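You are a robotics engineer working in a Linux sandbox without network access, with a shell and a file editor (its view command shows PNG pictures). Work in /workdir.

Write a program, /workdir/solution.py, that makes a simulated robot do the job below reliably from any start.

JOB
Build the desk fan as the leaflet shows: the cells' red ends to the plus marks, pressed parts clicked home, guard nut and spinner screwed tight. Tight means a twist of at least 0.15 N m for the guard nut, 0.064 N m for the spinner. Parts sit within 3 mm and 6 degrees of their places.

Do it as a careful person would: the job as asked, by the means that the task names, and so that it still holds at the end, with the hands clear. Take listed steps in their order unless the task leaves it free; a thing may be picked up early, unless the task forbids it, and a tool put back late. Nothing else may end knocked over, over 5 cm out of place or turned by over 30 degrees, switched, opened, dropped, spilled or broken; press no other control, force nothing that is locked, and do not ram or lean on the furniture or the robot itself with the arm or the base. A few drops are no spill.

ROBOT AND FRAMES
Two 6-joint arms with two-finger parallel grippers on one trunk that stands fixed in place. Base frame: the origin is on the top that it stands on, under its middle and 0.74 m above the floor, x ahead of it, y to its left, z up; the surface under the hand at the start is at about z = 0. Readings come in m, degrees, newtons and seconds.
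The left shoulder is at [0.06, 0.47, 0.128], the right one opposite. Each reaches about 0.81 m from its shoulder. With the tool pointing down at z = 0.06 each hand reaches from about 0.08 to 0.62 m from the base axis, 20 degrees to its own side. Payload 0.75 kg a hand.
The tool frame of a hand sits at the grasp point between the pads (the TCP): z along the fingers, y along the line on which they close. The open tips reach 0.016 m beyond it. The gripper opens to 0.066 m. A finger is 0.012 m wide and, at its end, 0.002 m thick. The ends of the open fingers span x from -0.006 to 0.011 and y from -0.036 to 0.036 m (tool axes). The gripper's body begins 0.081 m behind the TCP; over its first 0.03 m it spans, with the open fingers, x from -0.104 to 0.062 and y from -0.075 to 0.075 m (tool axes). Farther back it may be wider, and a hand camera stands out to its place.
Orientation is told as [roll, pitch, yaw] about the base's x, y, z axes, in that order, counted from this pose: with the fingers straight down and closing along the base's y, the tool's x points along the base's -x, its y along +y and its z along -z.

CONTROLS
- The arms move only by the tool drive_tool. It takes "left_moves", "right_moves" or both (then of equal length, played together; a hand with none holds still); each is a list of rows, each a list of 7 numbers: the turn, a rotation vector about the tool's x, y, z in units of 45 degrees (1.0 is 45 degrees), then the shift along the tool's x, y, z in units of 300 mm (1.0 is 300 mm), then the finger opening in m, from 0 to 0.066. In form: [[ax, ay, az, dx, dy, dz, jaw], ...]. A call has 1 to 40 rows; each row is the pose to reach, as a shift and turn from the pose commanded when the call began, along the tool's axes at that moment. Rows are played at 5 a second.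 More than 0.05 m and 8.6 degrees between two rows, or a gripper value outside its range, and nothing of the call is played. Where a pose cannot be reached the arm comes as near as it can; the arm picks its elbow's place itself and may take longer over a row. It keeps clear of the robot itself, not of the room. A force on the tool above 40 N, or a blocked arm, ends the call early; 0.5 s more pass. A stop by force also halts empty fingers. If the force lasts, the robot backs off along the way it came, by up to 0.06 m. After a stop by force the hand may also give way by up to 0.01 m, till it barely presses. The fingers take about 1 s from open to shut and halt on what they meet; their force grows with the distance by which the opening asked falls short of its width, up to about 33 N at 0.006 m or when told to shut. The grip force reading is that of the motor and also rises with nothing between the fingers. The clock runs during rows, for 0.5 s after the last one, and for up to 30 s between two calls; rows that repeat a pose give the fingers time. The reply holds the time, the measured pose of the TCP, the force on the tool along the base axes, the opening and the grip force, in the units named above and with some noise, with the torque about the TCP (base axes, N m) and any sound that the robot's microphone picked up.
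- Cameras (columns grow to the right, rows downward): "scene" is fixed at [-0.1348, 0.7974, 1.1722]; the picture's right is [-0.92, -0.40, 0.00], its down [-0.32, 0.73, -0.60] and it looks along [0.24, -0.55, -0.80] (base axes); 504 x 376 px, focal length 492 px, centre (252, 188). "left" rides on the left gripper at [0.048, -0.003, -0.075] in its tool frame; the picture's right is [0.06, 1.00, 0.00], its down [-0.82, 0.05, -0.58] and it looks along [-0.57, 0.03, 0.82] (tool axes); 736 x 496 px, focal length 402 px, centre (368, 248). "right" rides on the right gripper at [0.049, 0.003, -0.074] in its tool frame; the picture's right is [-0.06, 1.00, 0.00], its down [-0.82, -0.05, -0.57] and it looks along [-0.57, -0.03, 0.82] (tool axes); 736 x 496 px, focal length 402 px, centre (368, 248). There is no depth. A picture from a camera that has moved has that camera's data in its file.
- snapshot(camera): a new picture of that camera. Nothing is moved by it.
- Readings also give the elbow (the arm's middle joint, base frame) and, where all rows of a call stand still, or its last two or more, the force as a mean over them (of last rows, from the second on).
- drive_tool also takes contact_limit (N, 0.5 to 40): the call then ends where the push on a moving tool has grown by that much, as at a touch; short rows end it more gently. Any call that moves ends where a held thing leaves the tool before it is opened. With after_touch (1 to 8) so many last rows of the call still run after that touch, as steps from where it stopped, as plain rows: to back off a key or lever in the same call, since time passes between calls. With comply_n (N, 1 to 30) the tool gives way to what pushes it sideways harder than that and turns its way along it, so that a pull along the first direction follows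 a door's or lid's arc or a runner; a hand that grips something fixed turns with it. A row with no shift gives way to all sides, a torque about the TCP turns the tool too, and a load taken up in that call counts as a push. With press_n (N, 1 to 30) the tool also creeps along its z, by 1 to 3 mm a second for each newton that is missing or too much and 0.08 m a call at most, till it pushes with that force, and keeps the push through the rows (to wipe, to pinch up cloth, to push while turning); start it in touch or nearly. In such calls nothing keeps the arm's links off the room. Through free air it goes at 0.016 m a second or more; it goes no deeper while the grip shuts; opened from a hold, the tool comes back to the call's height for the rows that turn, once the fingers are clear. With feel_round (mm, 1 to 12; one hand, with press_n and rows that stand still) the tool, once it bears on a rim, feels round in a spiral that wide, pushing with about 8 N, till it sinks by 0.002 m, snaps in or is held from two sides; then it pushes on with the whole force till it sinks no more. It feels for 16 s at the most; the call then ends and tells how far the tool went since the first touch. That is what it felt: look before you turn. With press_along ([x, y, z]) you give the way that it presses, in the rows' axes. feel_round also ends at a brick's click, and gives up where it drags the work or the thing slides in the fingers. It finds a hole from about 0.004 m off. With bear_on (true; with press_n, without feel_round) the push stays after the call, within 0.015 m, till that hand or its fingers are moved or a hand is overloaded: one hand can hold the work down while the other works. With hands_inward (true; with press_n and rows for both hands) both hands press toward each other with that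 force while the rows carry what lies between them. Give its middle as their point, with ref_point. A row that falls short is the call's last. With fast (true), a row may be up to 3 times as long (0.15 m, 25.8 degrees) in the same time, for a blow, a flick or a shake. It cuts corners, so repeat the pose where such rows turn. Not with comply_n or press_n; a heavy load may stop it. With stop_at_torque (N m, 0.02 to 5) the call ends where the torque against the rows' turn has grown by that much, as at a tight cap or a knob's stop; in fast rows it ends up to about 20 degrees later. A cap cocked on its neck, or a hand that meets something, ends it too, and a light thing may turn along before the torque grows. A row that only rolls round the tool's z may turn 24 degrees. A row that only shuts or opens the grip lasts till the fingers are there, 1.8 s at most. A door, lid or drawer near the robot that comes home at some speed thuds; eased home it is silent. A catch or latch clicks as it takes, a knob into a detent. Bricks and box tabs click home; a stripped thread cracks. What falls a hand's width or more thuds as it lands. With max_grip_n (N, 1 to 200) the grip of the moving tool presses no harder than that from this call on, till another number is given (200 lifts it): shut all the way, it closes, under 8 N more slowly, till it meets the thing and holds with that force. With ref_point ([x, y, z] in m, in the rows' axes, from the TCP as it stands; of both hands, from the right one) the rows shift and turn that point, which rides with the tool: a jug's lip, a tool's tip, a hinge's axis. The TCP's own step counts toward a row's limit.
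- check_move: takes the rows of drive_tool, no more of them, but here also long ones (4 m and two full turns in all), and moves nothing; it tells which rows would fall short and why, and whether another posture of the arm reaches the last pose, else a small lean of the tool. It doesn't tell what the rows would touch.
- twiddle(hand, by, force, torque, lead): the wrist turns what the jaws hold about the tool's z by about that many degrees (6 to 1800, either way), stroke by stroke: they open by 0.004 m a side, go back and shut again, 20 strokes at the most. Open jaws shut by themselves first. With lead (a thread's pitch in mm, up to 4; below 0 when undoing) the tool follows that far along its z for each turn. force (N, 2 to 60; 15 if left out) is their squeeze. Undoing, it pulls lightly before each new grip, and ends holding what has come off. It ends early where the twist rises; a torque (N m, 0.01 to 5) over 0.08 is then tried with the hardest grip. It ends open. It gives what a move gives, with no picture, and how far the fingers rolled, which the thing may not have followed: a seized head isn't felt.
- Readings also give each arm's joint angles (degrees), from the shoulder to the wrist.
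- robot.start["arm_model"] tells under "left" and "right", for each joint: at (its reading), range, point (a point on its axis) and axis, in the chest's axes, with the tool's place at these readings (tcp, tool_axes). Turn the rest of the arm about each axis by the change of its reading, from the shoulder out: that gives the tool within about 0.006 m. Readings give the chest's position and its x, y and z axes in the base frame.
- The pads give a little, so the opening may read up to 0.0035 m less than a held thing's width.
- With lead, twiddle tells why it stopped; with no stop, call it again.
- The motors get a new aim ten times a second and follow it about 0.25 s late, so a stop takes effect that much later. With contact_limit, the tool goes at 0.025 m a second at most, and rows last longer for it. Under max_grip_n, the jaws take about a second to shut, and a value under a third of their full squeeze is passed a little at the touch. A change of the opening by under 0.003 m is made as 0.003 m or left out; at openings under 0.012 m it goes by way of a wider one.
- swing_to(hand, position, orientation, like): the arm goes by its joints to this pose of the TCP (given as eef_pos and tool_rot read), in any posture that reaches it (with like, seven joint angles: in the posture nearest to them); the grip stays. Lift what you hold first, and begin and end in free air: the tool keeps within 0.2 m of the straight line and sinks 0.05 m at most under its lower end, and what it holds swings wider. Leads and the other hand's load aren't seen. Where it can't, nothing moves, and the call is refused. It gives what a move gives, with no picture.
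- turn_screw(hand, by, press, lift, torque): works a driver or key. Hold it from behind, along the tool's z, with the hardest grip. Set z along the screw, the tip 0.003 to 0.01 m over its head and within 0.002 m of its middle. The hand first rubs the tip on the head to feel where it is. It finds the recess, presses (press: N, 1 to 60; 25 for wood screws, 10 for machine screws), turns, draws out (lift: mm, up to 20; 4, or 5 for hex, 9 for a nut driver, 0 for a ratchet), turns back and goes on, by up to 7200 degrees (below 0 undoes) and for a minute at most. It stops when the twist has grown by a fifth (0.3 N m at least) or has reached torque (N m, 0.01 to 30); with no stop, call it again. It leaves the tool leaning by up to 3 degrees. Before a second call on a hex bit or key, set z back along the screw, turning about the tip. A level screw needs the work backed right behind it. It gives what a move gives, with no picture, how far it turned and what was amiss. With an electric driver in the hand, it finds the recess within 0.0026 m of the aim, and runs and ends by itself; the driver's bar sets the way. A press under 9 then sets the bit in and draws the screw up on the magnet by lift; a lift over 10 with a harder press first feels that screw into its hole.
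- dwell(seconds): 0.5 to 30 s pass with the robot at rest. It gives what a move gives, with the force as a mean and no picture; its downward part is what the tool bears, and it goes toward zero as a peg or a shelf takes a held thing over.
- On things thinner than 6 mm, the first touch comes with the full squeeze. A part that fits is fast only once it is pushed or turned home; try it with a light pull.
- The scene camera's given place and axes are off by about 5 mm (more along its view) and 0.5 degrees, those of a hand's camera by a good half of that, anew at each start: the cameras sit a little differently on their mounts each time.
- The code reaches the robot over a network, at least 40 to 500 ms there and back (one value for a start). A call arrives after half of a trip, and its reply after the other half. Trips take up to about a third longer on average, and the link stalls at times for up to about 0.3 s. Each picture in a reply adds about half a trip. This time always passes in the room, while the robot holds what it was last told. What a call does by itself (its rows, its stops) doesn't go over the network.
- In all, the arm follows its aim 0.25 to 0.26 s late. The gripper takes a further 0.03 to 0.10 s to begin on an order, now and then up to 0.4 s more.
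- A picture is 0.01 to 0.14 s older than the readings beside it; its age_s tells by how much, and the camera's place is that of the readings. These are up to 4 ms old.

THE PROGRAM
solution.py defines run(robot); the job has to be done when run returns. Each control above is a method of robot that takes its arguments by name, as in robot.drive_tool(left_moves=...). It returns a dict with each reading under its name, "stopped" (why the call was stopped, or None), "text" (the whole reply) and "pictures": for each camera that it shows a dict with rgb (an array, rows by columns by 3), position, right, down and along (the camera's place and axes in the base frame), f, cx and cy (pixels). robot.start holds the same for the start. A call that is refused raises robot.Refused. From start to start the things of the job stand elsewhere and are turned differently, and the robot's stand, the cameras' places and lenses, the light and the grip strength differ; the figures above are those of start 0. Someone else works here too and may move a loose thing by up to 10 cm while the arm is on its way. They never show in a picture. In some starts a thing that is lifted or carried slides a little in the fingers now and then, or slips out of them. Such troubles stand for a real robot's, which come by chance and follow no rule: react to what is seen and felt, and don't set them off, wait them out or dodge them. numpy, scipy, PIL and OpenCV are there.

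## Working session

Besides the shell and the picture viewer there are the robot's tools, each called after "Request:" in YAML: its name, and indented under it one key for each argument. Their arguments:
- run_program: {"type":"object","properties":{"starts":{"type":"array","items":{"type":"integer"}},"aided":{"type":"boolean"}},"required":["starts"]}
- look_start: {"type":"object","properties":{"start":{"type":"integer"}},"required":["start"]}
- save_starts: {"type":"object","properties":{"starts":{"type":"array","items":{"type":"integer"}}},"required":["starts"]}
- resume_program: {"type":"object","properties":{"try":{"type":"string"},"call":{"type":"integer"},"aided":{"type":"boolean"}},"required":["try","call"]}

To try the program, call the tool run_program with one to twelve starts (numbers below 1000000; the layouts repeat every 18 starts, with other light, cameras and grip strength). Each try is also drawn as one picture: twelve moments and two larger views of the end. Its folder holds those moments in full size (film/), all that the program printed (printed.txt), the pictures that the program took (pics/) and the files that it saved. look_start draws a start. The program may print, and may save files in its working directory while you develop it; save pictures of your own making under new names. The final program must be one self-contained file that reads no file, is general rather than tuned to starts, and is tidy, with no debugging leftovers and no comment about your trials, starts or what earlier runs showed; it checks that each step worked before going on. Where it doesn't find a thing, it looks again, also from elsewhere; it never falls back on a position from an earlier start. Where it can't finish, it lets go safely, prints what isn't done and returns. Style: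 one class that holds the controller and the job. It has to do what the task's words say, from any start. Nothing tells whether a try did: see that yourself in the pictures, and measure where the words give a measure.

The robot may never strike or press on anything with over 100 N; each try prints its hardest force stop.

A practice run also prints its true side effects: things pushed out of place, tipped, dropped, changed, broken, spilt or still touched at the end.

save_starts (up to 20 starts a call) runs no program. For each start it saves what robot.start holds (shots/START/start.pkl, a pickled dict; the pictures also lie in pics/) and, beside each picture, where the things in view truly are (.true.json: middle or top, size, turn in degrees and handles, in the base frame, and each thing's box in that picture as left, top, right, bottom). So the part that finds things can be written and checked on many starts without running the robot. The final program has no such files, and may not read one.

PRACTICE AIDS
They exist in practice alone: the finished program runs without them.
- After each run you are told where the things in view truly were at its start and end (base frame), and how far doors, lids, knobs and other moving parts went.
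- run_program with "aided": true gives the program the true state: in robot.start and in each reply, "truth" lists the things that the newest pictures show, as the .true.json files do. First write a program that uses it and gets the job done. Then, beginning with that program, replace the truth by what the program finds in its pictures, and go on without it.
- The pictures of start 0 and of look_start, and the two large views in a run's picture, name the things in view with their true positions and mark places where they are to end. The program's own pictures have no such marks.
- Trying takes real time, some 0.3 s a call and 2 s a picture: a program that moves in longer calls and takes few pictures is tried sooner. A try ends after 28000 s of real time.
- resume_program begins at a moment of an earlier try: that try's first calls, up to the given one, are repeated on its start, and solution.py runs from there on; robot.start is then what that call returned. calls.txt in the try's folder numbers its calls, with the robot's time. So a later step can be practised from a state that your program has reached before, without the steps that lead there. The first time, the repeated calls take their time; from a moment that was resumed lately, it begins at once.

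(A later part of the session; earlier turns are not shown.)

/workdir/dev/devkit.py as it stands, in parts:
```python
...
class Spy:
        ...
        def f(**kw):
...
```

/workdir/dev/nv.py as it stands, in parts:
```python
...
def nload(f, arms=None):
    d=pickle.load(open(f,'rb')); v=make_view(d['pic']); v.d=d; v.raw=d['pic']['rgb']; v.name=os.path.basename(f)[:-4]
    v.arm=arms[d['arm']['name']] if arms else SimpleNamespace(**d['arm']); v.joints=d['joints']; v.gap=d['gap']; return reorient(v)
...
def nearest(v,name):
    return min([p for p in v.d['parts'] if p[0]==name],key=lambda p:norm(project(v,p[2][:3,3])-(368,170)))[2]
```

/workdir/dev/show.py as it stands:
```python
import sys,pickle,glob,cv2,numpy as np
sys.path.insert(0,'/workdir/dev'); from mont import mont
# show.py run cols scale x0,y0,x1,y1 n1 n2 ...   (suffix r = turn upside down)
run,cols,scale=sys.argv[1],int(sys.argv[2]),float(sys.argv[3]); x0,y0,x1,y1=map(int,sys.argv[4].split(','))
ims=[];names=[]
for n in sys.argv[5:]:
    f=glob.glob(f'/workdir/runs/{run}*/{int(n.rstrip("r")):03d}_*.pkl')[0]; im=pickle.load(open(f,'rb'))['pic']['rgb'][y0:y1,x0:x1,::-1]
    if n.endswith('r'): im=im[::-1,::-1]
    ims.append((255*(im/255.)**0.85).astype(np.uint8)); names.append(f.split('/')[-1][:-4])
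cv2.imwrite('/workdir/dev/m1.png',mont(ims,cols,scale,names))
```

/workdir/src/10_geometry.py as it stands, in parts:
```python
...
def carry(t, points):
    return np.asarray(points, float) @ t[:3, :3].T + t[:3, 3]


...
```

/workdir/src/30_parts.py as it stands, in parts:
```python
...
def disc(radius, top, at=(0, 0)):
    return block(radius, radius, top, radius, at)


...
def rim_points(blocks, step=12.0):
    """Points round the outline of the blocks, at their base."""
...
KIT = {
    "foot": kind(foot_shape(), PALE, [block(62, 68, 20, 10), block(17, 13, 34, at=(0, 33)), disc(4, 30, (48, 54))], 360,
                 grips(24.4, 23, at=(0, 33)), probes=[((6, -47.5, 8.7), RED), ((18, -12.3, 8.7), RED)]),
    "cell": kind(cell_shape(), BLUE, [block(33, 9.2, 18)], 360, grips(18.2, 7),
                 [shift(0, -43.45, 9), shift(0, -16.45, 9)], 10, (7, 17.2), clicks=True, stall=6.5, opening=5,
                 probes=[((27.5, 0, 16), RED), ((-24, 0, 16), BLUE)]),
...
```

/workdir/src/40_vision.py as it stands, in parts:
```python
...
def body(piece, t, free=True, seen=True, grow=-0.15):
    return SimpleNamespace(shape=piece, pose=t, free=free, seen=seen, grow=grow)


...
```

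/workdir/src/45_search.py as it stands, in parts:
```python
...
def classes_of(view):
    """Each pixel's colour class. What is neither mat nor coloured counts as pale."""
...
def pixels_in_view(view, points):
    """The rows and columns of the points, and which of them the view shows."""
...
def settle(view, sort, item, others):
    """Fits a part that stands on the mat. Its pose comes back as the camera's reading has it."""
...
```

Request:
run_program:
  starts: [216,217,219,220,221,222,223,224,230]
  aided: true

```text
start 216: the program ran to its end; ended at 174 s after 74 calls; force stops 0; side effects: none; picture: runs/024_start216/film.png
truly, at the start (base frame, m): weighted foot middle [0.365, 0.078, 0.017], turned -88.0 degrees; back guard middle [0.401, 0.257, 0.022], turned -91.0 degrees; three-blade propeller middle [0.319, 0.436, 0.01], turned 154.0 degrees; front guard middle [0.393, -0.105, 0.021], turned -86.0 degrees; long cell middle [0.202, 0.291, 0.009], turned 166.0 degrees; long cell middle [0.135, 0.03, 0.009], turned 43.0 degrees; battery lid middle [0.15, 0.124, 0.009], turned 155.0 degrees; speed knob middle [0.216, 0.339, 0.007], turned 164.0 degrees; yoke middle [0.155, -0.051, 0.029], turned -52.0 degrees; motor pod middle [0.209, -0.362, 0.044], turned 18.0 degrees; guard nut middle [0.131, -0.199, 0.006], turned -144.0 degrees; spinner middle [0.121, -0.275, 0.008], turned 92.0 degrees; rim clip middle [0.246, -0.142, 0.007], turned 133.0 degrees; rim clip middle [0.465, 0.015, 0.007], turned 144.0 degrees; centre cap middle [0.42, -0.284, 0.005], turned 126.0 degrees; yoke rest middle [0.275, -0.065, 0.006], turned -90.0 degrees
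truly, at the end (base frame, m): weighted foot middle [0.365, 0.078, 0.017], turned -88.0 degrees; back guard middle [0.401, 0.257, 0.022], turned -91.0 degrees; three-blade propeller middle [0.319, 0.436, 0.01], turned 154.0 degrees; front guard middle [0.393, -0.105, 0.021], turned -86.0 degrees; long cell middle [0.202, 0.291, 0.009], turned 166.0 degrees; long cell middle [0.135, 0.03, 0.009], turned 43.0 degrees; battery lid middle [0.15, 0.124, 0.009], turned 155.0 degrees; speed knob middle [0.216, 0.339, 0.007], turned 164.0 degrees; yoke middle [0.155, -0.051, 0.029], turned -52.0 degrees; motor pod middle [0.209, -0.362, 0.044], turned 18.0 degrees; guard nut middle [0.131, -0.199, 0.006], turned -144.0 degrees; spinner middle [0.121, -0.275, 0.008], turned 92.0 degrees; rim clip middle [0.246, -0.142, 0.007], turned 133.0 degrees; rim clip middle [0.465, 0.015, 0.007], turned 144.0 degrees; centre cap middle [0.42, -0.284, 0.005], turned 126.0 degrees; scent cap middle [0.365, 0.615, 0.007], turned -90.0 degrees
Trouble with placing the foot: the foot is not where it was.
Trouble with placing the foot: the foot is not where it was.
Trouble with placing the foot: the foot is not where it was.
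Trouble with placing the foot: the foot is not where it was.
Trouble with placing the foot: the foot is not where it was.
Trouble with placing the foot: the foot is not where it was.
Trouble with placing the foot: the foot is not where it was.
Trouble with placing the foot: the foot is not where it was.
Not done: placing the foot, fitting the cell, fitting the second cell, fitting the lid, fitting the knob, fitting the yoke, fitting the pod, fitting the back guard, fitting the nut, fitting the propeller, fitting the spinner, fitting the front guard, fitting the clip, fitting the second clip, fitting the cap.

start 217: the program ran to its end; ended at 193 s after 97 calls; force stops 0; side effects: none; picture: runs/024_start217/film.png
truly, at the start (base frame, m): weighted foot middle [0.365, 0.08, 0.017], turned -87.0 degrees; back guard middle [0.415, 0.255, 0.022], turned -90.0 degrees; three-blade propeller middle [0.492, 0.446, 0.01], turned -124.0 degrees; front guard middle [0.415, -0.115, 0.021], turned -90.0 degrees; long cell middle [0.21, -0.132, 0.009], turned 143.0 degrees; long cell middle [0.268, 0.359, 0.009], turned 100.0 degrees; battery lid middle [0.208, 0.068, 0.009], turned -46.0 degrees; speed knob middle [0.172, 0.219, 0.007], turned 117.0 degrees; yoke middle [0.515, -0.281, 0.029], turned 164.0 degrees; motor pod middle [0.294, -0.215, 0.044], turned 99.0 degrees; guard nut middle [0.489, -0.388, 0.006], turned -138.0 degrees; spinner middle [0.393, -0.243, 0.008], turned -105.0 degrees; rim clip middle [0.435, -0.264, 0.007], turned -15.0 degrees; centre cap middle [0.158, -0.205, 0.005], turned -63.0 degrees; yoke rest middle [0.275, -0.065, 0.006], turned -90.0 degrees; long cell rest middle [0.275, 0.205, 0.004], turned -90.0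 degrees
truly, at the end (base frame, m): weighted foot middle [0.365, 0.08, 0.017], turned -87.0 degrees; back guard middle [0.415, 0.255, 0.022], turned -90.0 degrees; three-blade propeller middle [0.492, 0.446, 0.01], turned -124.0 degrees; front guard middle [0.415, -0.115, 0.021], turned -90.0 degrees; long cell middle [0.21, -0.132, 0.009], turned 143.0 degrees; long cell middle [0.268, 0.359, 0.009], turned 100.0 degrees; battery lid middle [0.126, 0.157, 0.009], turned -46.0 degrees; yoke middle [0.515, -0.281, 0.029], turned 164.0 degrees; motor pod middle [0.294, -0.215, 0.044], turned 99.0 degrees; guard nut middle [0.489, -0.388, 0.006], turned -138.0 degrees; spinner middle [0.393, -0.243, 0.008], turned -105.0 degrees; centre cap middle [0.158, -0.205, 0.005], turned -63.0 degrees; scent pad middle [0.31, 0.58, 0.005], turned -90.0 degrees; scent cap middle [0.365, 0.615, 0.007], turned -90.0 degrees; speed wheel middle [0.31, 0.65, 0.006], turned -90.0 degrees; long cell rest middle [0.275, 0.205, 0.004], turned -90.0 degrees
Trouble with placing the foot: the foot is not where it was.
Trouble with placing the foot: the foot is not where it was.
Trouble with placing the foot: the foot is not where it was.
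Trouble with placing the foot: the foot is not where it was.
Trouble with placing the foot: the foot is not where it was.
Trouble with placing the foot: the foot is not where it was.
Trouble with placing the foot: the foot is not where it was.
Trouble with placing the foot: the foot is not where it was.
Not done: placing the foot, fitting the cell, fitting the second cell, fitting the lid, fitting the knob, fitting the yoke, fitting the pod, fitting the back guard, fitting the nut, fitting the propeller, fitting the spinner, fitting the front guard, fitting the clip, fitting the second clip, fitting the cap.

start 219: the program ran to its end; ended at 1936 s after 952 calls; force stops 0; side effects: none; picture: runs/024_start219/film.png
truly, at the start (base frame, m): weighted foot middle [0.242, 0.069, 0.017], turned 125.0 degrees; back guard middle [0.412, 0.263, 0.022], turned -89.0 degrees; three-blade propeller middle [0.436, 0.449, 0.01], turned 33.0 degrees; front guard middle [0.402, -0.126, 0.021], turned -90.0 degrees; long cell middle [0.065, 0.123, 0.009], turned 89.0 degrees; long cell middle [0.175, 0.224, 0.009], turned -67.0 degrees; battery lid middle [0.078, 0.275, 0.009], turned -35.0 degrees; yoke middle [0.229, -0.326, 0.029], turned -77.0 degrees; motor pod middle [0.44, 0.107, 0.044], turned -73.0 degrees; guard nut middle [0.069, -0.15, 0.006], turned -21.0 degrees; spinner middle [0.169, -0.052, 0.008], turned 101.0 degrees; rim clip middle [0.399, -0.268, 0.007], turned -111.0 degrees; centre cap middle [0.259, -0.171, 0.005], turned 85.0 degrees; yoke rest middle [0.275, -0.065, 0.006], turned -90.0 degrees; long cell rest middle [0.284, 0.211, 0.004], turned -85.0 degrees; desk fan leaflet middle [0.589, 0.07, 0.133], turned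 -90.0 degrees
truly, at the end (base frame, m): weighted foot middle [0.235, 0.035, 0.017], turned 177.0 degrees; back guard middle [0.233, 0.002, 0.114], turned 176.0 degrees; three-blade propeller middle [0.233, -0.003, 0.119], turned 177.0 degrees; front guard middle [0.233, 0.001, 0.145], turned 176.0 degrees; battery lid middle [0.236, 0.065, 0.024], turned -3.0 degrees; speed knob middle [0.184, -0.017, 0.029], turned -101.0 degrees; yoke middle [0.233, 0.002, 0.05], turned 177.0 degrees; guard nut middle [0.233, 0.002, 0.101], turned -38.0 degrees; spinner middle [0.233, 0.002, 0.137], turned 157.0 degrees; rim clip middle [0.157, 0.006, 0.135], turned 57.0 degrees; rim clip middle [0.31, -0.003, 0.135], turned 25.0 degrees; centre cap middle [0.233, 0.001, 0.165], turned 99.0 degrees; scent pad middle [0.31, 0.58, 0.005], turned -90.0 degrees; scent cap middle [0.365, 0.615, 0.007], turned -90.0 degrees; speed wheel middle [0.31, 0.65, 0.006], turned -90.0 degrees; long cell rest middle [0.284, 0.211, 0.004], turned -85.0 degrees
Trouble with fitting the second cell: the cell is not where it was.
The fan is built.

start 220: the program ran to its end; ended at 1835 s after 1020 calls; force stops 0; side effects: none; picture: runs/024_start220/film.png
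truly, at the start (base frame, m): weighted foot middle [0.329, 0.073, 0.017], turned 83.0 degrees; back guard middle [0.415, 0.255, 0.022], turned -90.0 degrees; three-blade propeller middle [0.315, 0.471, 0.01], turned -84.0 degrees; front guard middle [0.382, -0.102, 0.021], turned -86.0 degrees; long cell middle [0.104, 0.201, 0.009], turned 167.0 degrees; long cell middle [0.2, 0.138, 0.009], turned -23.0 degrees; battery lid middle [0.106, 0.285, 0.009], turned -97.0 degrees; speed knob middle [0.442, 0.139, 0.007], turned 112.0 degrees; yoke middle [0.389, -0.25, 0.029], turned -173.0 degrees; motor pod middle [0.298, -0.269, 0.044], turned -111.0 degrees; guard nut middle [0.216, -0.155, 0.006], turned -6.0 degrees; spinner middle [0.384, -0.319, 0.008], turned -83.0 degrees; rim clip middle [0.331, -0.339, 0.007], turned -152.0 degrees; rim clip middle [0.485, -0.206, 0.007], turned -155.0 degrees; centre cap middle [0.547, -0.205, 0.005], turned -38.0 degrees; long cell rest middle [0.275, 0.205, 0.004], turned -90.0 degrees
truly, at the end (base frame, m): weighted foot middle [0.241, 0.031, 0.017], turned 180.0 degrees; back guard middle [0.24, -0.001, 0.114], turned -179.0 degrees; three-blade propeller middle [0.237, 0.0, 0.119], turned 65.0 degrees; front guard middle [0.24, -0.002, 0.145], turned -179.0 degrees; battery lid middle [0.241, 0.061, 0.024], turned 0.0 degrees; speed knob middle [0.192, -0.022, 0.029], turned 76.0 degrees; yoke middle [0.24, -0.002, 0.05], turned 180.0 degrees; motor pod middle [0.24, -0.002, 0.092], turned -180.0 degrees; spinner middle [0.24, -0.002, 0.137], turned -33.0 degrees; rim clip middle [0.163, -0.003, 0.135], turned -164.0 degrees; rim clip middle [0.317, 0.0, 0.135], turned -178.0 degrees; centre cap middle [0.24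, -0.002, 0.165], turned -4.0 degrees; scent cap middle [0.365, 0.615, 0.007], turned -90.0 degrees; long cell rest middle [0.275, 0.205, 0.004], turned -90.0 degrees; back grille middle [0.445, 0.63, 0.015], turned -90.0 degrees; short cell middle [0.32, 0.725, 0.013], turned -90.0 degrees
Trouble with fitting the second cell: the cell sits askew.
The fan is built.

start 221: the program ran to its end; ended at 333 s after 173 calls; force stops 0; side effects: none; picture: runs/024_start221/film.png
truly, at the start (base frame, m): weighted foot middle [0.15, 0.071, 0.017], turned 6.0 degrees; back guard middle [0.406, 0.25, 0.022], turned -89.0 degrees; three-blade propeller middle [0.326, 0.472, 0.01], turned 87.0 degrees; front guard middle [0.415, -0.115, 0.021], turned -90.0 degrees; long cell middle [0.213, 0.499, 0.009], turned -108.0 degrees; long cell middle [0.181, 0.234, 0.009], turned -121.0 degrees; battery lid middle [0.426, 0.077, 0.009], turned -105.0 degrees; yoke middle [0.317, 0.072, 0.029], turned 4.0 degrees; motor pod middle [0.335, -0.258, 0.044], turned -101.0 degrees; guard nut middle [0.599, -0.236, 0.006], turned -115.0 degrees; spinner middle [0.287, -0.392, 0.008], turned 151.0 degrees; rim clip middle [0.324, -0.344, 0.007], turned 96.0 degrees; rim clip middle [0.549, -0.228, 0.007], turned -178.0 degrees; centre cap middle [0.387, -0.427, 0.005], turned -112.0 degrees; yoke rest middle [0.275, -0.065, 0.006], turned -90.0 degrees; long cell rest middle [0.275, 0.205, 0.004], turned -90.0 degrees
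truly, at the end (base frame, m): weighted foot middle [0.234, 0.038, 0.017], turned -180.0 degrees; back guard middle [0.406, 0.25, 0.022], turned -89.0 degrees; three-blade propeller middle [0.326, 0.472, 0.01], turned 87.0 degrees; front guard middle [0.415, -0.115, 0.021], turned -90.0 degrees; long cell middle [0.213, 0.499, 0.009], turned -108.0 degrees; long cell middle [0.233, 0.082, 0.02], turned -180.0 degrees; battery lid middle [0.426, 0.077, 0.009], turned -105.0 degrees; speed knob middle [0.233, 0.382, 0.007], turned -114.0 degrees; yoke middle [0.172, -0.079, 0.029], turned 3.0 degrees; motor pod middle [0.335, -0.258, 0.044], turned -101.0 degrees; guard nut middle [0.599, -0.236, 0.006], turned -115.0 degrees; spinner middle [0.287, -0.392, 0.008], turned 151.0 degrees; rim clip middle [0.324, -0.344, 0.007], turned 96.0 degrees; rim clip middle [0.549, -0.228, 0.007], turned -178.0 degrees; centre cap middle [0.387, -0.427, 0.005], turned -112.0 degrees; scent pad middle [0.31, 0.58, 0.005], turned -90.0 degrees
Trouble with fitting the second cell: the left arm was held up on its way.
Trouble with fitting the second cell: the left arm was held up on its way.
Trouble with fitting the second cell: the left arm was held up on its way.
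Trouble with fitting the second cell: the left arm was held up on its way.
Trouble with fitting the second cell: the left arm was held up on its way.
Trouble with fitting the second cell: the left arm was held up on its way.
Trouble with fitting the second cell: the left arm was held up on its way.
Trouble with fitting the second cell: the left arm was held up on its way.
Not done: fitting the second cell, fitting the lid, fitting the knob, fitting the yoke, fitting the pod, fitting the back guard, fitting the nut, fitting the propeller, fitting the spinner, fitting the front guard, fitting the clip, fitting the second clip, fitting the cap.

start 222: the program ran to its end; ended at 529 s after 211 calls; force stops 0; side effects: none; picture: runs/024_start222/film.png
truly, at the start (base frame, m): weighted foot middle [0.307, 0.025, 0.017], turned -97.0 degrees; back guard middle [0.365, 0.205, 0.022], turned -90.0 degrees; three-blade propeller middle [0.369, 0.409, 0.01], turned -82.0 degrees; front guard middle [0.349, -0.196, 0.021], turned -97.0 degrees; long cell middle [0.102, 0.059, 0.009], turned 114.0 degrees; battery lid middle [0.061, 0.284, 0.009], turned -112.0 degrees; speed knob middle [0.205, 0.223, 0.007], turned 13.0 degrees; yoke middle [0.153, -0.032, 0.029], turned -178.0 degrees; motor pod middle [0.071, -0.271, 0.044], turned -42.0 degrees; guard nut middle [0.242, -0.398, 0.006], turned 134.0 degrees; spinner middle [0.441, -0.429, 0.008], turned 143.0 degrees; rim clip middle [0.28, -0.326, 0.007], turned -56.0 degrees; centre cap middle [0.138, -0.119, 0.005], turned 57.0 degrees; desk fan leaflet middle [0.539, 0.02, 0.133], turned -90.0 degrees; long cell rest middle [0.225, 0.155, 0.004], turned -90.0 degrees; yoke rest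 middle [0.225, -0.115, 0.006], turned -90.0 degrees
truly, at the end (base frame, m): weighted foot middle [0.307, 0.025, 0.017], turned -97.0 degrees; back guard middle [0.365, 0.205, 0.022], turned -90.0 degrees; three-blade propeller middle [0.369, 0.409, 0.01], turned -82.0 degrees; front guard middle [0.349, -0.196, 0.021], turned -97.0 degrees; long cell middle [0.253, 0.343, 0.009], turned 60.0 degrees; long cell middle [0.102, 0.059, 0.009], turned 114.0 degrees; battery lid middle [0.061, 0.284, 0.009], turned -112.0 degrees; speed knob middle [0.205, 0.223, 0.007], turned 13.0 degrees; yoke middle [0.153, -0.032, 0.029], turned -178.0 degrees; motor pod middle [0.071, -0.271, 0.044], turned -42.0 degrees; guard nut middle [0.242, -0.398, 0.006], turned 134.0 degrees; spinner middle [0.441, -0.429, 0.008], turned 143.0 degrees; rim clip middle [0.052, -0.149, 0.007], turned -124.0 degrees; rim clip middle [0.28, -0.326, 0.007], turned -56.0 degrees; centre cap middle [0.138, -0.119, 0.005], turned 57.0 degrees; scent pad middle [0.26, 0.53, 0.005], turned -90.0 degrees
Trouble with finding the parts: not found: knob, back guard, propeller.
Trouble with finding the parts: not found: back guard, propeller.
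Trouble with finding the parts: not found: back guard, propeller.
Trouble with finding the parts: not found: back guard, propeller.
Trouble with finding the parts: not found: back guard, propeller.
Trouble with finding the parts: not found: back guard, propeller.
Trouble with finding the parts: not found: propeller.
Trouble with finding the parts: not found: propeller.
Not done: finding the parts, placing the foot, fitting the cell, fitting the second cell, fitting the lid, fitting the knob, fitting the yoke, fitting the pod, fitting the back guard, fitting the nut, fitting the propeller, fitting the spinner, fitting the front guard, fitting the clip, fitting the second clip, fitting the cap.

start 223: the program ran to its end; ended at 2266 s after 1118 calls; force stops 1, the hardest at 40 N; side effects: none; picture: runs/024_start223/film.png
truly, at the start (base frame, m): weighted foot middle [0.338, 0.08, 0.017], turned 80.0 degrees; back guard middle [0.415, 0.255, 0.022], turned -90.0 degrees; three-blade propeller middle [0.345, 0.481, 0.01], turned 77.0 degrees; front guard middle [0.398, -0.117, 0.021], turned -98.0 degrees; long cell middle [0.255, 0.205, 0.013], turned -90.0 degrees; long cell middle [0.147, 0.071, 0.009], turned -97.0 degrees; battery lid middle [0.242, 0.289, 0.009], turned -171.0 degrees; speed knob middle [0.216, 0.12, 0.007], turned -179.0 degrees; yoke middle [0.287, -0.285, 0.029], turned 104.0 degrees; motor pod middle [0.203, -0.303, 0.044], turned -82.0 degrees; guard nut middle [0.359, -0.308, 0.006], turned 106.0 degrees; spinner middle [0.556, -0.281, 0.008], turned 78.0 degrees; rim clip middle [0.335, -0.248, 0.007], turned 42.0 degrees; centre cap middle [0.211, 0.013, 0.005], turned -84.0 degrees; yoke rest middle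 [0.275, -0.065, 0.006], turned -90.0 degrees; long cell rest middle [0.275, 0.205, 0.004], turned -90.0 degrees
truly, at the end (base frame, m): weighted foot middle [0.248, 0.037, 0.017], turned 179.0 degrees; back guard middle [0.247, 0.005, 0.114], turned 179.0 degrees; three-blade propeller middle [0.244, 0.007, 0.119], turned 59.0 degrees; front guard middle [0.247, 0.005, 0.145], turned 179.0 degrees; battery lid middle [0.249, 0.067, 0.024], turned 179.0 degrees; speed knob middle [0.199, -0.016, 0.029], turned 163.0 degrees; yoke middle [0.247, 0.004, 0.05], turned -1.0 degrees; motor pod middle [0.247, 0.004, 0.092], turned 179.0 degrees; guard nut middle [0.247, 0.004, 0.101], turned 116.0 degrees; rim clip middle [0.324, 0.003, 0.135], turned -158.0 degrees; rim clip middle [0.17, 0.006, 0.135], turned 4.0 degrees; centre cap middle [0.129, -0.081, 0.005], turned -83.0 degrees; scent cap middle [0.365, 0.615, 0.007], turned -90.0 degrees; long cell rest middle [0.275, 0.205, 0.004], turned -90.0 degrees; back grille middle [0.445, 0.63, 0.015], turned -90.0 degrees; short cell middle [0.32, 0.725, 0.013], turned -90.0 degrees
Trouble with fitting the cell: the cell slipped out of the fingers.
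Trouble with fitting the cell: the cell slipped out of the fingers.
Trouble with fitting the cell: the cell slipped out of the fingers.
Trouble with fitting the cap: the cap is not where it was.
Trouble with fitting the cap: the cap is not where it was.
Trouble with fitting the cap: the cap is not where it was.
Trouble with fitting the cap: the cap is not where it was.
Trouble with fitting the cap: the cap is not where it was.
Trouble with fitting the cap: the cap is not where it was.
Trouble with fitting the cap: the cap is not where it was.
Trouble with fitting the cap: the cap is not where it was.
Not done: fitting the cap.

start 224: the program ran to its end; ended at 1992 s after 1064 calls; force stops 3, the hardest at 45 N; side effects: none; picture: runs/024_start224/film.png
truly, at the start (base frame, m): weighted foot middle [0.373, 0.076, 0.017], turned -4.0 degrees; back guard middle [0.415, 0.255, 0.022], turned -90.0 degrees; three-blade propeller middle [0.373, 0.47, 0.01], turned -154.0 degrees; front guard middle [0.397, -0.116, 0.021], turned 94.0 degrees; long cell middle [0.239, -0.007, 0.009], turned -170.0 degrees; battery lid middle [0.219, 0.306, 0.009], turned -38.0 degrees; speed knob middle [0.253, 0.404, 0.007], turned -64.0 degrees; yoke middle [0.097, -0.217, 0.029], turned -6.0 degrees; motor pod middle [0.499, -0.337, 0.044], turned -109.0 degrees; guard nut middle [0.17, -0.169, 0.006], turned 176.0 degrees; spinner middle [0.429, -0.243, 0.008], turned -82.0 degrees; rim clip middle [0.342, -0.38, 0.007], turned -129.0 degrees; rim clip middle [0.359, -0.238, 0.007], turned 120.0 degrees; centre cap middle [0.104, 0.011, 0.005], turned 165.0 degrees; long cell rest middle [0.275, 0.205, 0.004], turned -90.0 degrees; desk fan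 leaflet middle [0.589, 0.07, 0.133], turned -90.0 degrees
truly, at the end (base frame, m): weighted foot middle [0.25, 0.032, 0.017], turned 178.0 degrees; back guard middle [0.249, -0.001, 0.114], turned 177.0 degrees; three-blade propeller middle [0.249, -0.005, 0.119], turned 178.0 degrees; front guard middle [0.25, -0.001, 0.145], turned -3.0 degrees; battery lid middle [0.252, 0.062, 0.024], turned -2.0 degrees; speed knob middle [0.2, -0.02, 0.029], turned -120.0 degrees; yoke middle [0.249, -0.001, 0.05], turned -2.0 degrees; motor pod middle [0.249, -0.001, 0.092], turned 178.0 degrees; guard nut middle [0.249, -0.001, 0.101], turned 152.0 degrees; spinner middle [0.249, -0.001, 0.137], turned -76.0 degrees; rim clip middle [0.326, -0.004, 0.135], turned -147.0 degrees; rim clip middle [0.172, 0.003, 0.135], turned -90.0 degrees; centre cap middle [0.25, -0.001, 0.165], turned 64.0 degrees; scent cap middle [0.365, 0.615, 0.007], turned -90.0 degrees; long cell rest middle [0.275, 0.205, 0.004], turned -90.0 degrees; back grille middle [0.445, 0.63, 0.015], turned -90.0 degrees
Trouble with fitting the second cell: the left arm was held up on its way.
Trouble with fitting the second cell: the cell sits askew.
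Trouble with fitting the second cell: the cell sits askew.
Trouble with fitting the lid: the lid is not where it was.
The fan is built.

start 230: the program ran to its end; ended at 266 s after 122 calls; force stops 0; side effects: none; picture: runs/024_start230/film.png
truly, at the start (base frame, m): weighted foot middle [0.274, 0.082, 0.017], turned -83.0 degrees; back guard middle [0.315, 0.255, 0.022], turned -90.0 degrees; three-blade propeller middle [0.378, 0.482, 0.01], turned 99.0 degrees; front guard middle [0.315, -0.115, 0.021], turned -90.0 degrees; long cell middle [0.203, 0.215, 0.013], turned -77.0 degrees; long cell middle [0.196, -0.14, 0.009], turned 27.0 degrees; battery lid middle [0.248, 0.437, 0.009], turned 82.0 degrees; speed knob middle [0.081, 0.273, 0.007], turned -122.0 degrees; yoke middle [0.074, 0.134, 0.029], turned -172.0 degrees; motor pod middle [0.085, -0.119, 0.044], turned -54.0 degrees; guard nut middle [0.186, -0.22, 0.006], turned -116.0 degrees; spinner middle [0.167, 0.024, 0.008], turned 27.0 degrees; rim clip middle [0.414, -0.226, 0.007], turned -71.0 degrees; centre cap middle [0.303, -0.305, 0.005], turned 126.0 degrees; desk fan leaflet middle [0.49, 0.074, 0.133], turned -90.0 degrees; long cell rest middle [0.181, 0.24, 0.004], turned -123.0 degrees
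truly, at the end (base frame, m): weighted foot middle [0.274, 0.082, 0.017], turned -83.0 degrees; back guard middle [0.315, 0.255, 0.022], turned -90.0 degrees; three-blade propeller middle [0.378, 0.482, 0.01], turned 99.0 degrees; front guard middle [0.315, -0.115, 0.021], turned -90.0 degrees; long cell middle [0.203, 0.215, 0.013], turned -77.0 degrees; long cell middle [0.196, -0.14, 0.009], turned 27.0 degrees; battery lid middle [0.248, 0.437, 0.009], turned 82.0 degrees; speed knob middle [0.081, 0.273, 0.007], turned -122.0 degrees; yoke middle [0.074, 0.134, 0.029], turned -172.0 degrees; motor pod middle [0.085, -0.119, 0.044], turned -54.0 degrees; guard nut middle [0.186, -0.22, 0.006], turned -116.0 degrees; spinner middle [0.132, -0.183, 0.008], turned 27.0 degrees; rim clip middle [0.414, -0.226, 0.007], turned -71.0 degrees; centre cap middle [0.303, -0.305, 0.005], turned 126.0 degrees; scent pad middle [0.21, 0.58, 0.005], turned -90.0 degrees; scent cap middle [0.265, 0.615, 0.007], turned -90.0 degrees
Trouble with finding the parts: not found: cap.
Trouble with placing the foot: the foot is not where it was.
Trouble with placing the foot: the foot is not where it was.
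Trouble with placing the foot: the foot is not where it was.
Trouble with placing the foot: the foot is not where it was.
Trouble with placing the foot: the foot is not where it was.
Trouble with placing the foot: the foot is not where it was.
Trouble with placing the foot: the foot is not where it was.
Trouble with placing the foot: the foot is not where it was.
Not done: placing the foot, fitting the cell, fitting the second cell, fitting the lid, fitting the knob, fitting the yoke, fitting the pod, fitting the back guard, fitting the nut, fitting the propeller, fitting the spinner, fitting the front guard, fitting the clip, fitting the second clip, fitting the cap.
```

```bash
cd /workdir; for s in 216 217 230; do echo == $s; head -14 runs/024_start$s/dev.txt | cut -c1-220; done
```

```text
== 216
[0 t0 r0 p0] ===== survey
[28 t58 r223 p12] walls [400, 680] fixtures [[22, 3, 99, 48], [126, 538, 30, 89], [277, 202, 54, 78], [274, -66, 45, 36], [573, 15, 39, 33]]
[28 t58 r223 p12] ===== place_foot
[28 t58 r224 p12] site [270.   0.] 180.0 []
[28 t58 r224 p12] choose foot [367.   73.7   0. ] left lean 0 gap 44 score 13.6 q [-50.  39.  67.   0.  74.  40.]
[31 t98 r241 p13]   sight foot 1.00 0.99 500 BAD [ 0.2 -0.2  0. ]
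[31 t98 r241 p13]   sight foot 1.00 0.99 500 BAD [ 0.2 -0.2  0. ]
   SETBACK the foot is not where it was
[31 t98 r241 p13] RECOVER after the foot is not where it was False
[35 t104 r246 p14] stock ['foot'] [('foot', array([367.,  74.,   0.]))]
[35 t104 r247 p14] choose foot [367.   73.6   0. ] left lean 0 gap 44 score 13.6 q [-50.  39.  67.   0.  74.  40.]
[37 t108 r249 p15]   sight foot 0.99 0.99 500 BAD [0.1 0.1 0.1]
[37 t108 r250 p15]   sight foot 0.99 0.99 500 BAD [0.1 0.1 0.1]
   SETBACK the foot is not where it was
== 217
[0 t0 r0 p0] ===== survey
[28 t55 r219 p12] walls [396, 674] fixtures [[20, -23, 97, 35], [270, 205, 54, 75], [271, -64, 42, 36], [552, 36, 15, 15], [568, -121, 30, 30]]
[28 t55 r219 p12] ===== place_foot
[28 t55 r221 p12] site [240.   5.] 180.0 ['lid']
[28 t55 r223 p12] choose lid [202.6  69.1   0. ] left lean 0 gap 66 score 9.3 q [-70.  23.  98.   0.  59. -25.]
[31 t95 r238 p13]   sight lid 1.00 1.00 204  [ 1.4  0.6 -0.3]
[33 t97 r240 p14]   sight lid 1.00 1.00 208  [-0.2 -0.  -0. ]
[41 t106 r249 p15]   held 0.99 195 [ 0.  -0.1  0.4  0.4 -0.7  0. ] gap 58.0
[43 t109 r251 p16]   held 0.99 195 [ 0.  0.  0.  0. -0.  0.] gap 58.0
[52 t120 r261 p17]   sight lid 1.00 1.00 231  [-0.6 -0.2 -0.1]
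[52 t120 r262 p17] choose foot [359.9  81.6   0. ] left lean 0 gap 44 score 13.6 q [-49.  37.  71.   0.  72.  37.]
[54 t124 r265 p18]   sight foot 0.99 0.99 500 BAD [ 0.7 -1.8 -0.2]
[54 t124 r265 p18]   sight foot 0.99 0.99 500 BAD [ 0.7 -1.8 -0.2]
   SETBACK the foot is not where it was
== 230
[0 t0 r0 p0] ===== survey
   SETBACK not found: cap
[28 t58 r212 p12] RECOVER after not found: cap False
[54 t148 r267 p24] walls [325, 587] fixtures [[27, 0, 93, 57], [169, 244, 60, 48], [181, -64, 42, 36], [438, -27, 15, 15]]
[54 t148 r267 p24] ===== place_foot
[54 t148 r268 p24] site [230.  10.] 180.0 ['spinner']
[54 t148 r269 p24] choose spinner [173.7  26.1   0. ] right lean 0 gap 42 score 14.0 q [77. 38. 73.  0. 69. -0.]
[56 t157 r274 p25]   sight spinner 0.82 1.00 175  [0.2 1.4 7.1]
[58 t160 r276 p26]   sight spinner 0.86 1.00 184  [-0.1 -0.4 -9.2]
[66 t170 r283 p27]   held 0.86 113 [-0.7 -0.1  1.4  0.1 -0.  -0. ] gap 21.0
[68 t175 r288 p28]   held 0.81 113 [ 0. -0.  0. -0.  0.  0.] gap 21.0
[76 t186 r297 p29]   sight spinner 0.81 1.00 184  [-0.5  0.3  7.8]
[76 t186 r297 p29] choose foot [280.1  83.3   0. ] left lean 0 gap 44 score 13.7 q [-57.  27.  88.   0.  65.  26.]
[79 t194 r302 p30]   sight foot 0.99 0.99 500 BAD [1.1 0.5 0.2]
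```

```bash
cd /workdir; cat dev/nv.py dev/vis.py dev/mont.py | head -90; python dev/show.py 024_start216 2 0.8 0,0,736,496 13 14
```

```text
from pfit import *
TRUE = {'weighted foot':'foot','long cell':'cell','battery lid':'lid','speed knob':'knob','yoke':'yoke','motor pod':'pod','back guard':'back guard','guard nut':'nut','three-blade propeller':'propeller','spinner':'spinner','front guard':'front guard','rim clip':'clip','centre cap':'cap'}
def nload(f, arms=None):
    d=pickle.load(open(f,'rb')); v=make_view(d['pic']); v.d=d; v.raw=d['pic']['rgb']; v.name=os.path.basename(f)[:-4]
    v.arm=arms[d['arm']['name']] if arms else SimpleNamespace(**d['arm']); v.joints=d['joints']; v.gap=d['gap']; return reorient(v)
def reorient(v):
    a=v.arm; v.tool,v.read=forward(a.name,v.joints+a.offsets[:6]),camera_of(a,v.joints); v.pose=v.read.copy(); v.mask=finger_mask(v,v.tool,v.gap); v.sigmas=2*SIGHT_SIGMAS
    return v
def files(run,pat='*'): return sorted(glob.glob(f'/workdir/runs/{run}*/[0-9][0-9][0-9]_{pat}.pkl'))
def nearest(v,name):
    return min([p for p in v.d['parts'] if p[0]==name],key=lambda p:norm(project(v,p[2][:3,3])-(368,170)))[2]
import sys,pickle,glob,os,time
sys.path.insert(0,'/workdir/dev')
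from mont import mont
for _f in sorted(glob.glob('/workdir/src/[1-5]*.py')): exec(compile(open(_f).read(),_f,'exec'))
np.set_printoptions(suppress=True,linewidth=200,precision=2)
TD=np.diag([-1.,1,-1,1])
def toolpose(r,h): return pose(Rotation.from_euler('xyz',r[h+'_tool_rot'],degrees=True).as_matrix(),1000*np.array(r[h+'_eef_pos']))@TD
def load(f):
    d=pickle.load(open(f,'rb')); v=make_view(d['pic']); v.d=d; v.raw=d['pic']['rgb']; v.hand=d['cam']; v.name=os.path.basename(f)[:-4]
    if v.hand!='scene': v.tool=toolpose(d['last'],v.hand); v.gap=d['last'][v.hand+'_grip_width']*1000
    return v
def tpose(t,z=0): return shift(t['centre'][0]*1000,t['centre'][1]*1000,z)@rot_z(t['yaw'])
def draw(v,bodies,others=(),scale=2,crop=None,gamma=0.8,most=1500,img=None):
    im=(255*((v.raw if img is None else img)[...,::-1]/255.)**gamma).astype(np.uint8)
    S=[measure(v,b,list(bodies)+list(others),3,most) for b in bodies]
    S=[s for s in S if s is not None]
    if crop=='auto' and S:
        P=np.vstack([s.pixels for s in S]); lo=np.maximum(P.min(0)-12,0).astype(int); hi=(P.max(0)+12).astype(int); crop=(lo[0],lo[1],hi[0],hi[1])
    if crop is None or crop=='auto': crop=(0,0,im.shape[1],im.shape[0])
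    im=im[crop[1]:crop[3],crop[0]:crop[2]]
    if scale>20: scale=scale/max(im.shape[:2])
    im=cv2.resize(im,None,fx=scale,fy=scale,interpolation=cv2.INTER_CUBIC)
    for s in S:
        g,w=misfit(s,1.0)
        for p,ww in zip(s.pixels,w):
            q=((p-crop[:2]+0.5)*scale-0.5)*16
            cv2.circle(im,(int(q[0]),int(q[1])),14,(255,0,255) if ww>0.3 else (0,220,255),-1,cv2.LINE_AA,4)
    return im
def aim(v,point,px):
    """turn the camera about the wrist-ish centre so that point shifts by px"""
    a=unit(carry(inverse(v.pose),point)); b=unit(np.r_[(project(v,point)+px-v.centre)/v.focal,1])
    v.pose=v.pose@spin(np.degrees(np.cross(b,a)))
def ortho(v,T,z,x0,x1,y0,y1,res=8):
    X,Y=np.meshgrid(np.arange(x0,x1,1/res),np.arange(y1,y0,-1/res))
    px=project(v,carry(T,np.dstack([X,Y,0*X+z]))).astype(np.float32)
    im=cv2.remap(np.ascontiguousarray(v.raw[...,::-1]),px,None,cv2.INTER_CUBIC)
    return grid(im,x0,x1,y0,y1,res)
def grid(im,x0,x1,y0,y1,res):
    im=(255*(im/255.)**0.85).astype(np.uint8); o=im.copy()
    for x in range(int(np.ceil(x0/10))*10,int(x1)+1,10):
        c=int(round((x-x0)*res)); cv2.line(o,(c,0),(c,9999),(0,255,255),1); cv2.putText(im,str(x),(c+2,12),0,0.4,(0,0,255)); cv2.putText(o,str(x),(c+2,12),0,0.4,(0,0,255))
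    for y in range(int(np.ceil(y0/10))*10,int(y1)+1,10):
        c=int(round((y1-y)*res)); cv2.line(o,(0,c),(9999,c),(0,255,255),1); cv2.putText(im,str(y),(2,c-2),0,0.4,(0,0,255)); cv2.putText(o,str(y),(2,c-2),0,0.4,(0,0,255))
    return cv2.addWeighted(im,0.65,o,0.35,0)
import sys,cv2,numpy as np
def mont(files,cols,scale=1.0,labels=None):
    ims=[cv2.imread(f) if isinstance(f,str) else f for f in files]
    ims=[cv2.resize(i,None,fx=scale,fy=scale,interpolation=cv2.INTER_AREA if scale<1 else cv2.INTER_CUBIC) for i in ims]
    h=max(i.shape[0] for i in ims); w=max(i.shape[1] for i in ims)
    rows=(len(ims)+cols-1)//cols
    M=np.zeros((rows*h,cols*w,3),np.uint8)
    for k,i in enumerate(ims):
        r,c=divmod(k,cols); M[r*h:r*h+i.shape[0],c*w:c*w+i.shape[1]]=i
        if labels: cv2.putText(M,str(labels[k]),(c*w+4,r*h+16),cv2.FONT_HERSHEY_SIMPLEX,0.5,(0,255,255),1)
    return M
if __name__=='__main__':
    out,cols,scale=sys.argv[1],int(sys.argv[2]),float(sys.argv[3])
    fs=sys.argv[4:]
    cv2.imwrite(out,mont(fs,cols,scale,['/'.join(f.split('/')[-3:]) for f in fs]))
```

View /workdir/dev/m1.png

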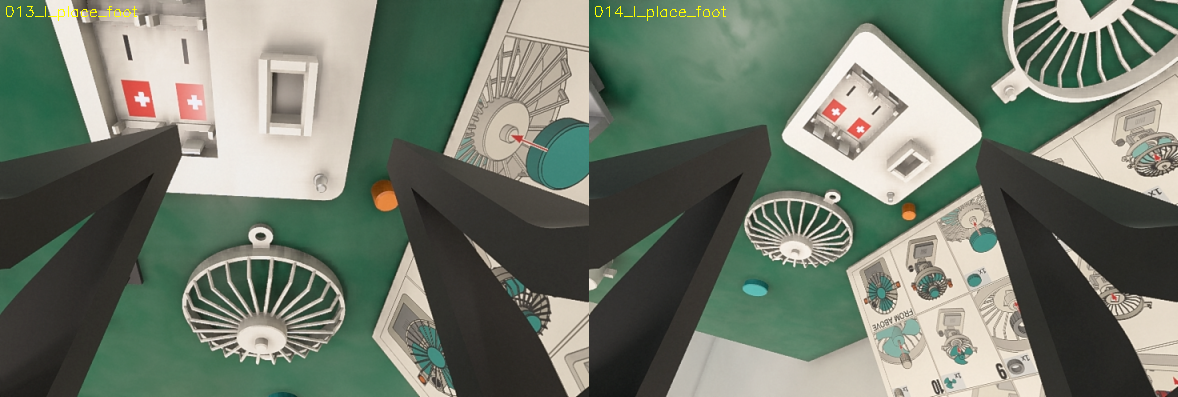

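```bash
cd /workdir; cat > dev/t30.py <<'E'
from nv import *
for run,n in (('024_start216',13),('024_start217',18),('024_start230',30)):
    v=nload(glob.glob(f'/workdir/runs/{run}/{n:03d}_*.pkl')[0]); T=nearest(v,'foot')
    it=body(KIT['foot'].shape,T); f=settle(v,KIT['foot'],it,[])
    for p,c in KIT['foot'].probes:
        at,shown=pixels_in_view(v,carry(f.pose,p+rim_points(np.array([disc(2,0)]),2)))
        print(run,shown.all(),classes_of(v)[at],v.image[at].mean(0))
E
cd dev; OMP_NUM_THREADS=1 python t30.py; cd ..; for s in 221 224; do echo == $s; grep -B6 -A3 -m1 "held up" runs/024_start$s/dev.txt | cut -c1-330; done
```

```text
024_start216 True [4 4 4 4 4 4 4 4] [210.08  61.37  53.07]
024_start216 True [1 1 1 1 1 1 1 1] [236.28 157.34 150.52]
024_start217 True [4 4 4 4 4 4 4 4] [188.47  55.64  45.62]
024_start217 True [1 1 1 1 1 1 4 1] [239.73 145.46 132.07]
024_start230 True [4 4 4 4 4 4 4 4] [188.05  66.31  57.86]
024_start230 True [1 1 1 1 1 1 1 1] [254.65 240.88 230.1 ]
== 221
[122 t253 r365 p35]   push l 11 [0.4 1.  0.5] F [ 3. -8. 14.] 
[125 t258 r369 p35]   truth foot [0.234, 0.038] -180.0 [('cell', 1, -43, 38, 0)]
[125 t258 r369 p35] ===== cell1
[125 t258 r369 p35] choose cell [221.1 497.8   0. ] left lean 0 gap 38 score 13.4 q [ 11. -21. 155.   0.  47. -61.]
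[128 t269 r376 p36]   sight cell 0.99 0.99 171  [-0.3 -3.   0.3]
   #129 drive_tool {'left hand out of reach, approached as far as the arm can': "row 2 (row 2: the arm would meet the robot's body; short by 0.01 m and 0.0 degrees)"}
   SETBACK the left arm was held up on its way
[130 t272 r377 p36] RECOVER after the left arm was held up on its way False
[132 t274 r378 p36] choose cell [218.4 499.    0. ] left lean 0 gap 38 score 13.4 q [ 11. -22. 155.   0.  47. -61.]
[134 t277 r381 p37]   sight cell 0.98 0.98 173  [0.2 0.3 0. ]
== 224
[135 t286 r380 p35] ===== cell1
[135 t286 r380 p35] choose cell [ 93.1 350.    0. ] left lean 20 gap 38 score 4.3 q [-71. -11. 149.  -2.  62.  -5.]
[138 t294 r386 p36]   sight cell 0.99 0.99 196  [ 3.1 -0.4  0. ]
[140 t297 r388 p37]   sight cell 0.99 0.99 200  [ 0.3 -0.1  0.1]
[149 t309 r398 p38]   held 0.97 152 [ -2.4  -0.    3.6   0.1 -23.9  -0.2] gap 16.5
   #150 drive_tool {'left hand out of reach, approached as far as the arm can': 'row 21 (row 21: joint 5 at its end (1 is at the shoulder); short by 0.024 m and 4.0 degrees)'}
   SETBACK the left arm was held up on its way
[152 t318 r406 p38] RECOVER after the left arm was held up on its way False
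[154 t321 r410 p39]   held 0.74 159 [ -1.4   0.1   5.7   0.  -10.3  -0.5] gap 16.5
[154 t321 r410 p39]   fan  foot 0.97/350 cell 0.93/86 [ 0.6 -0.6 -1.  -0.1]
```

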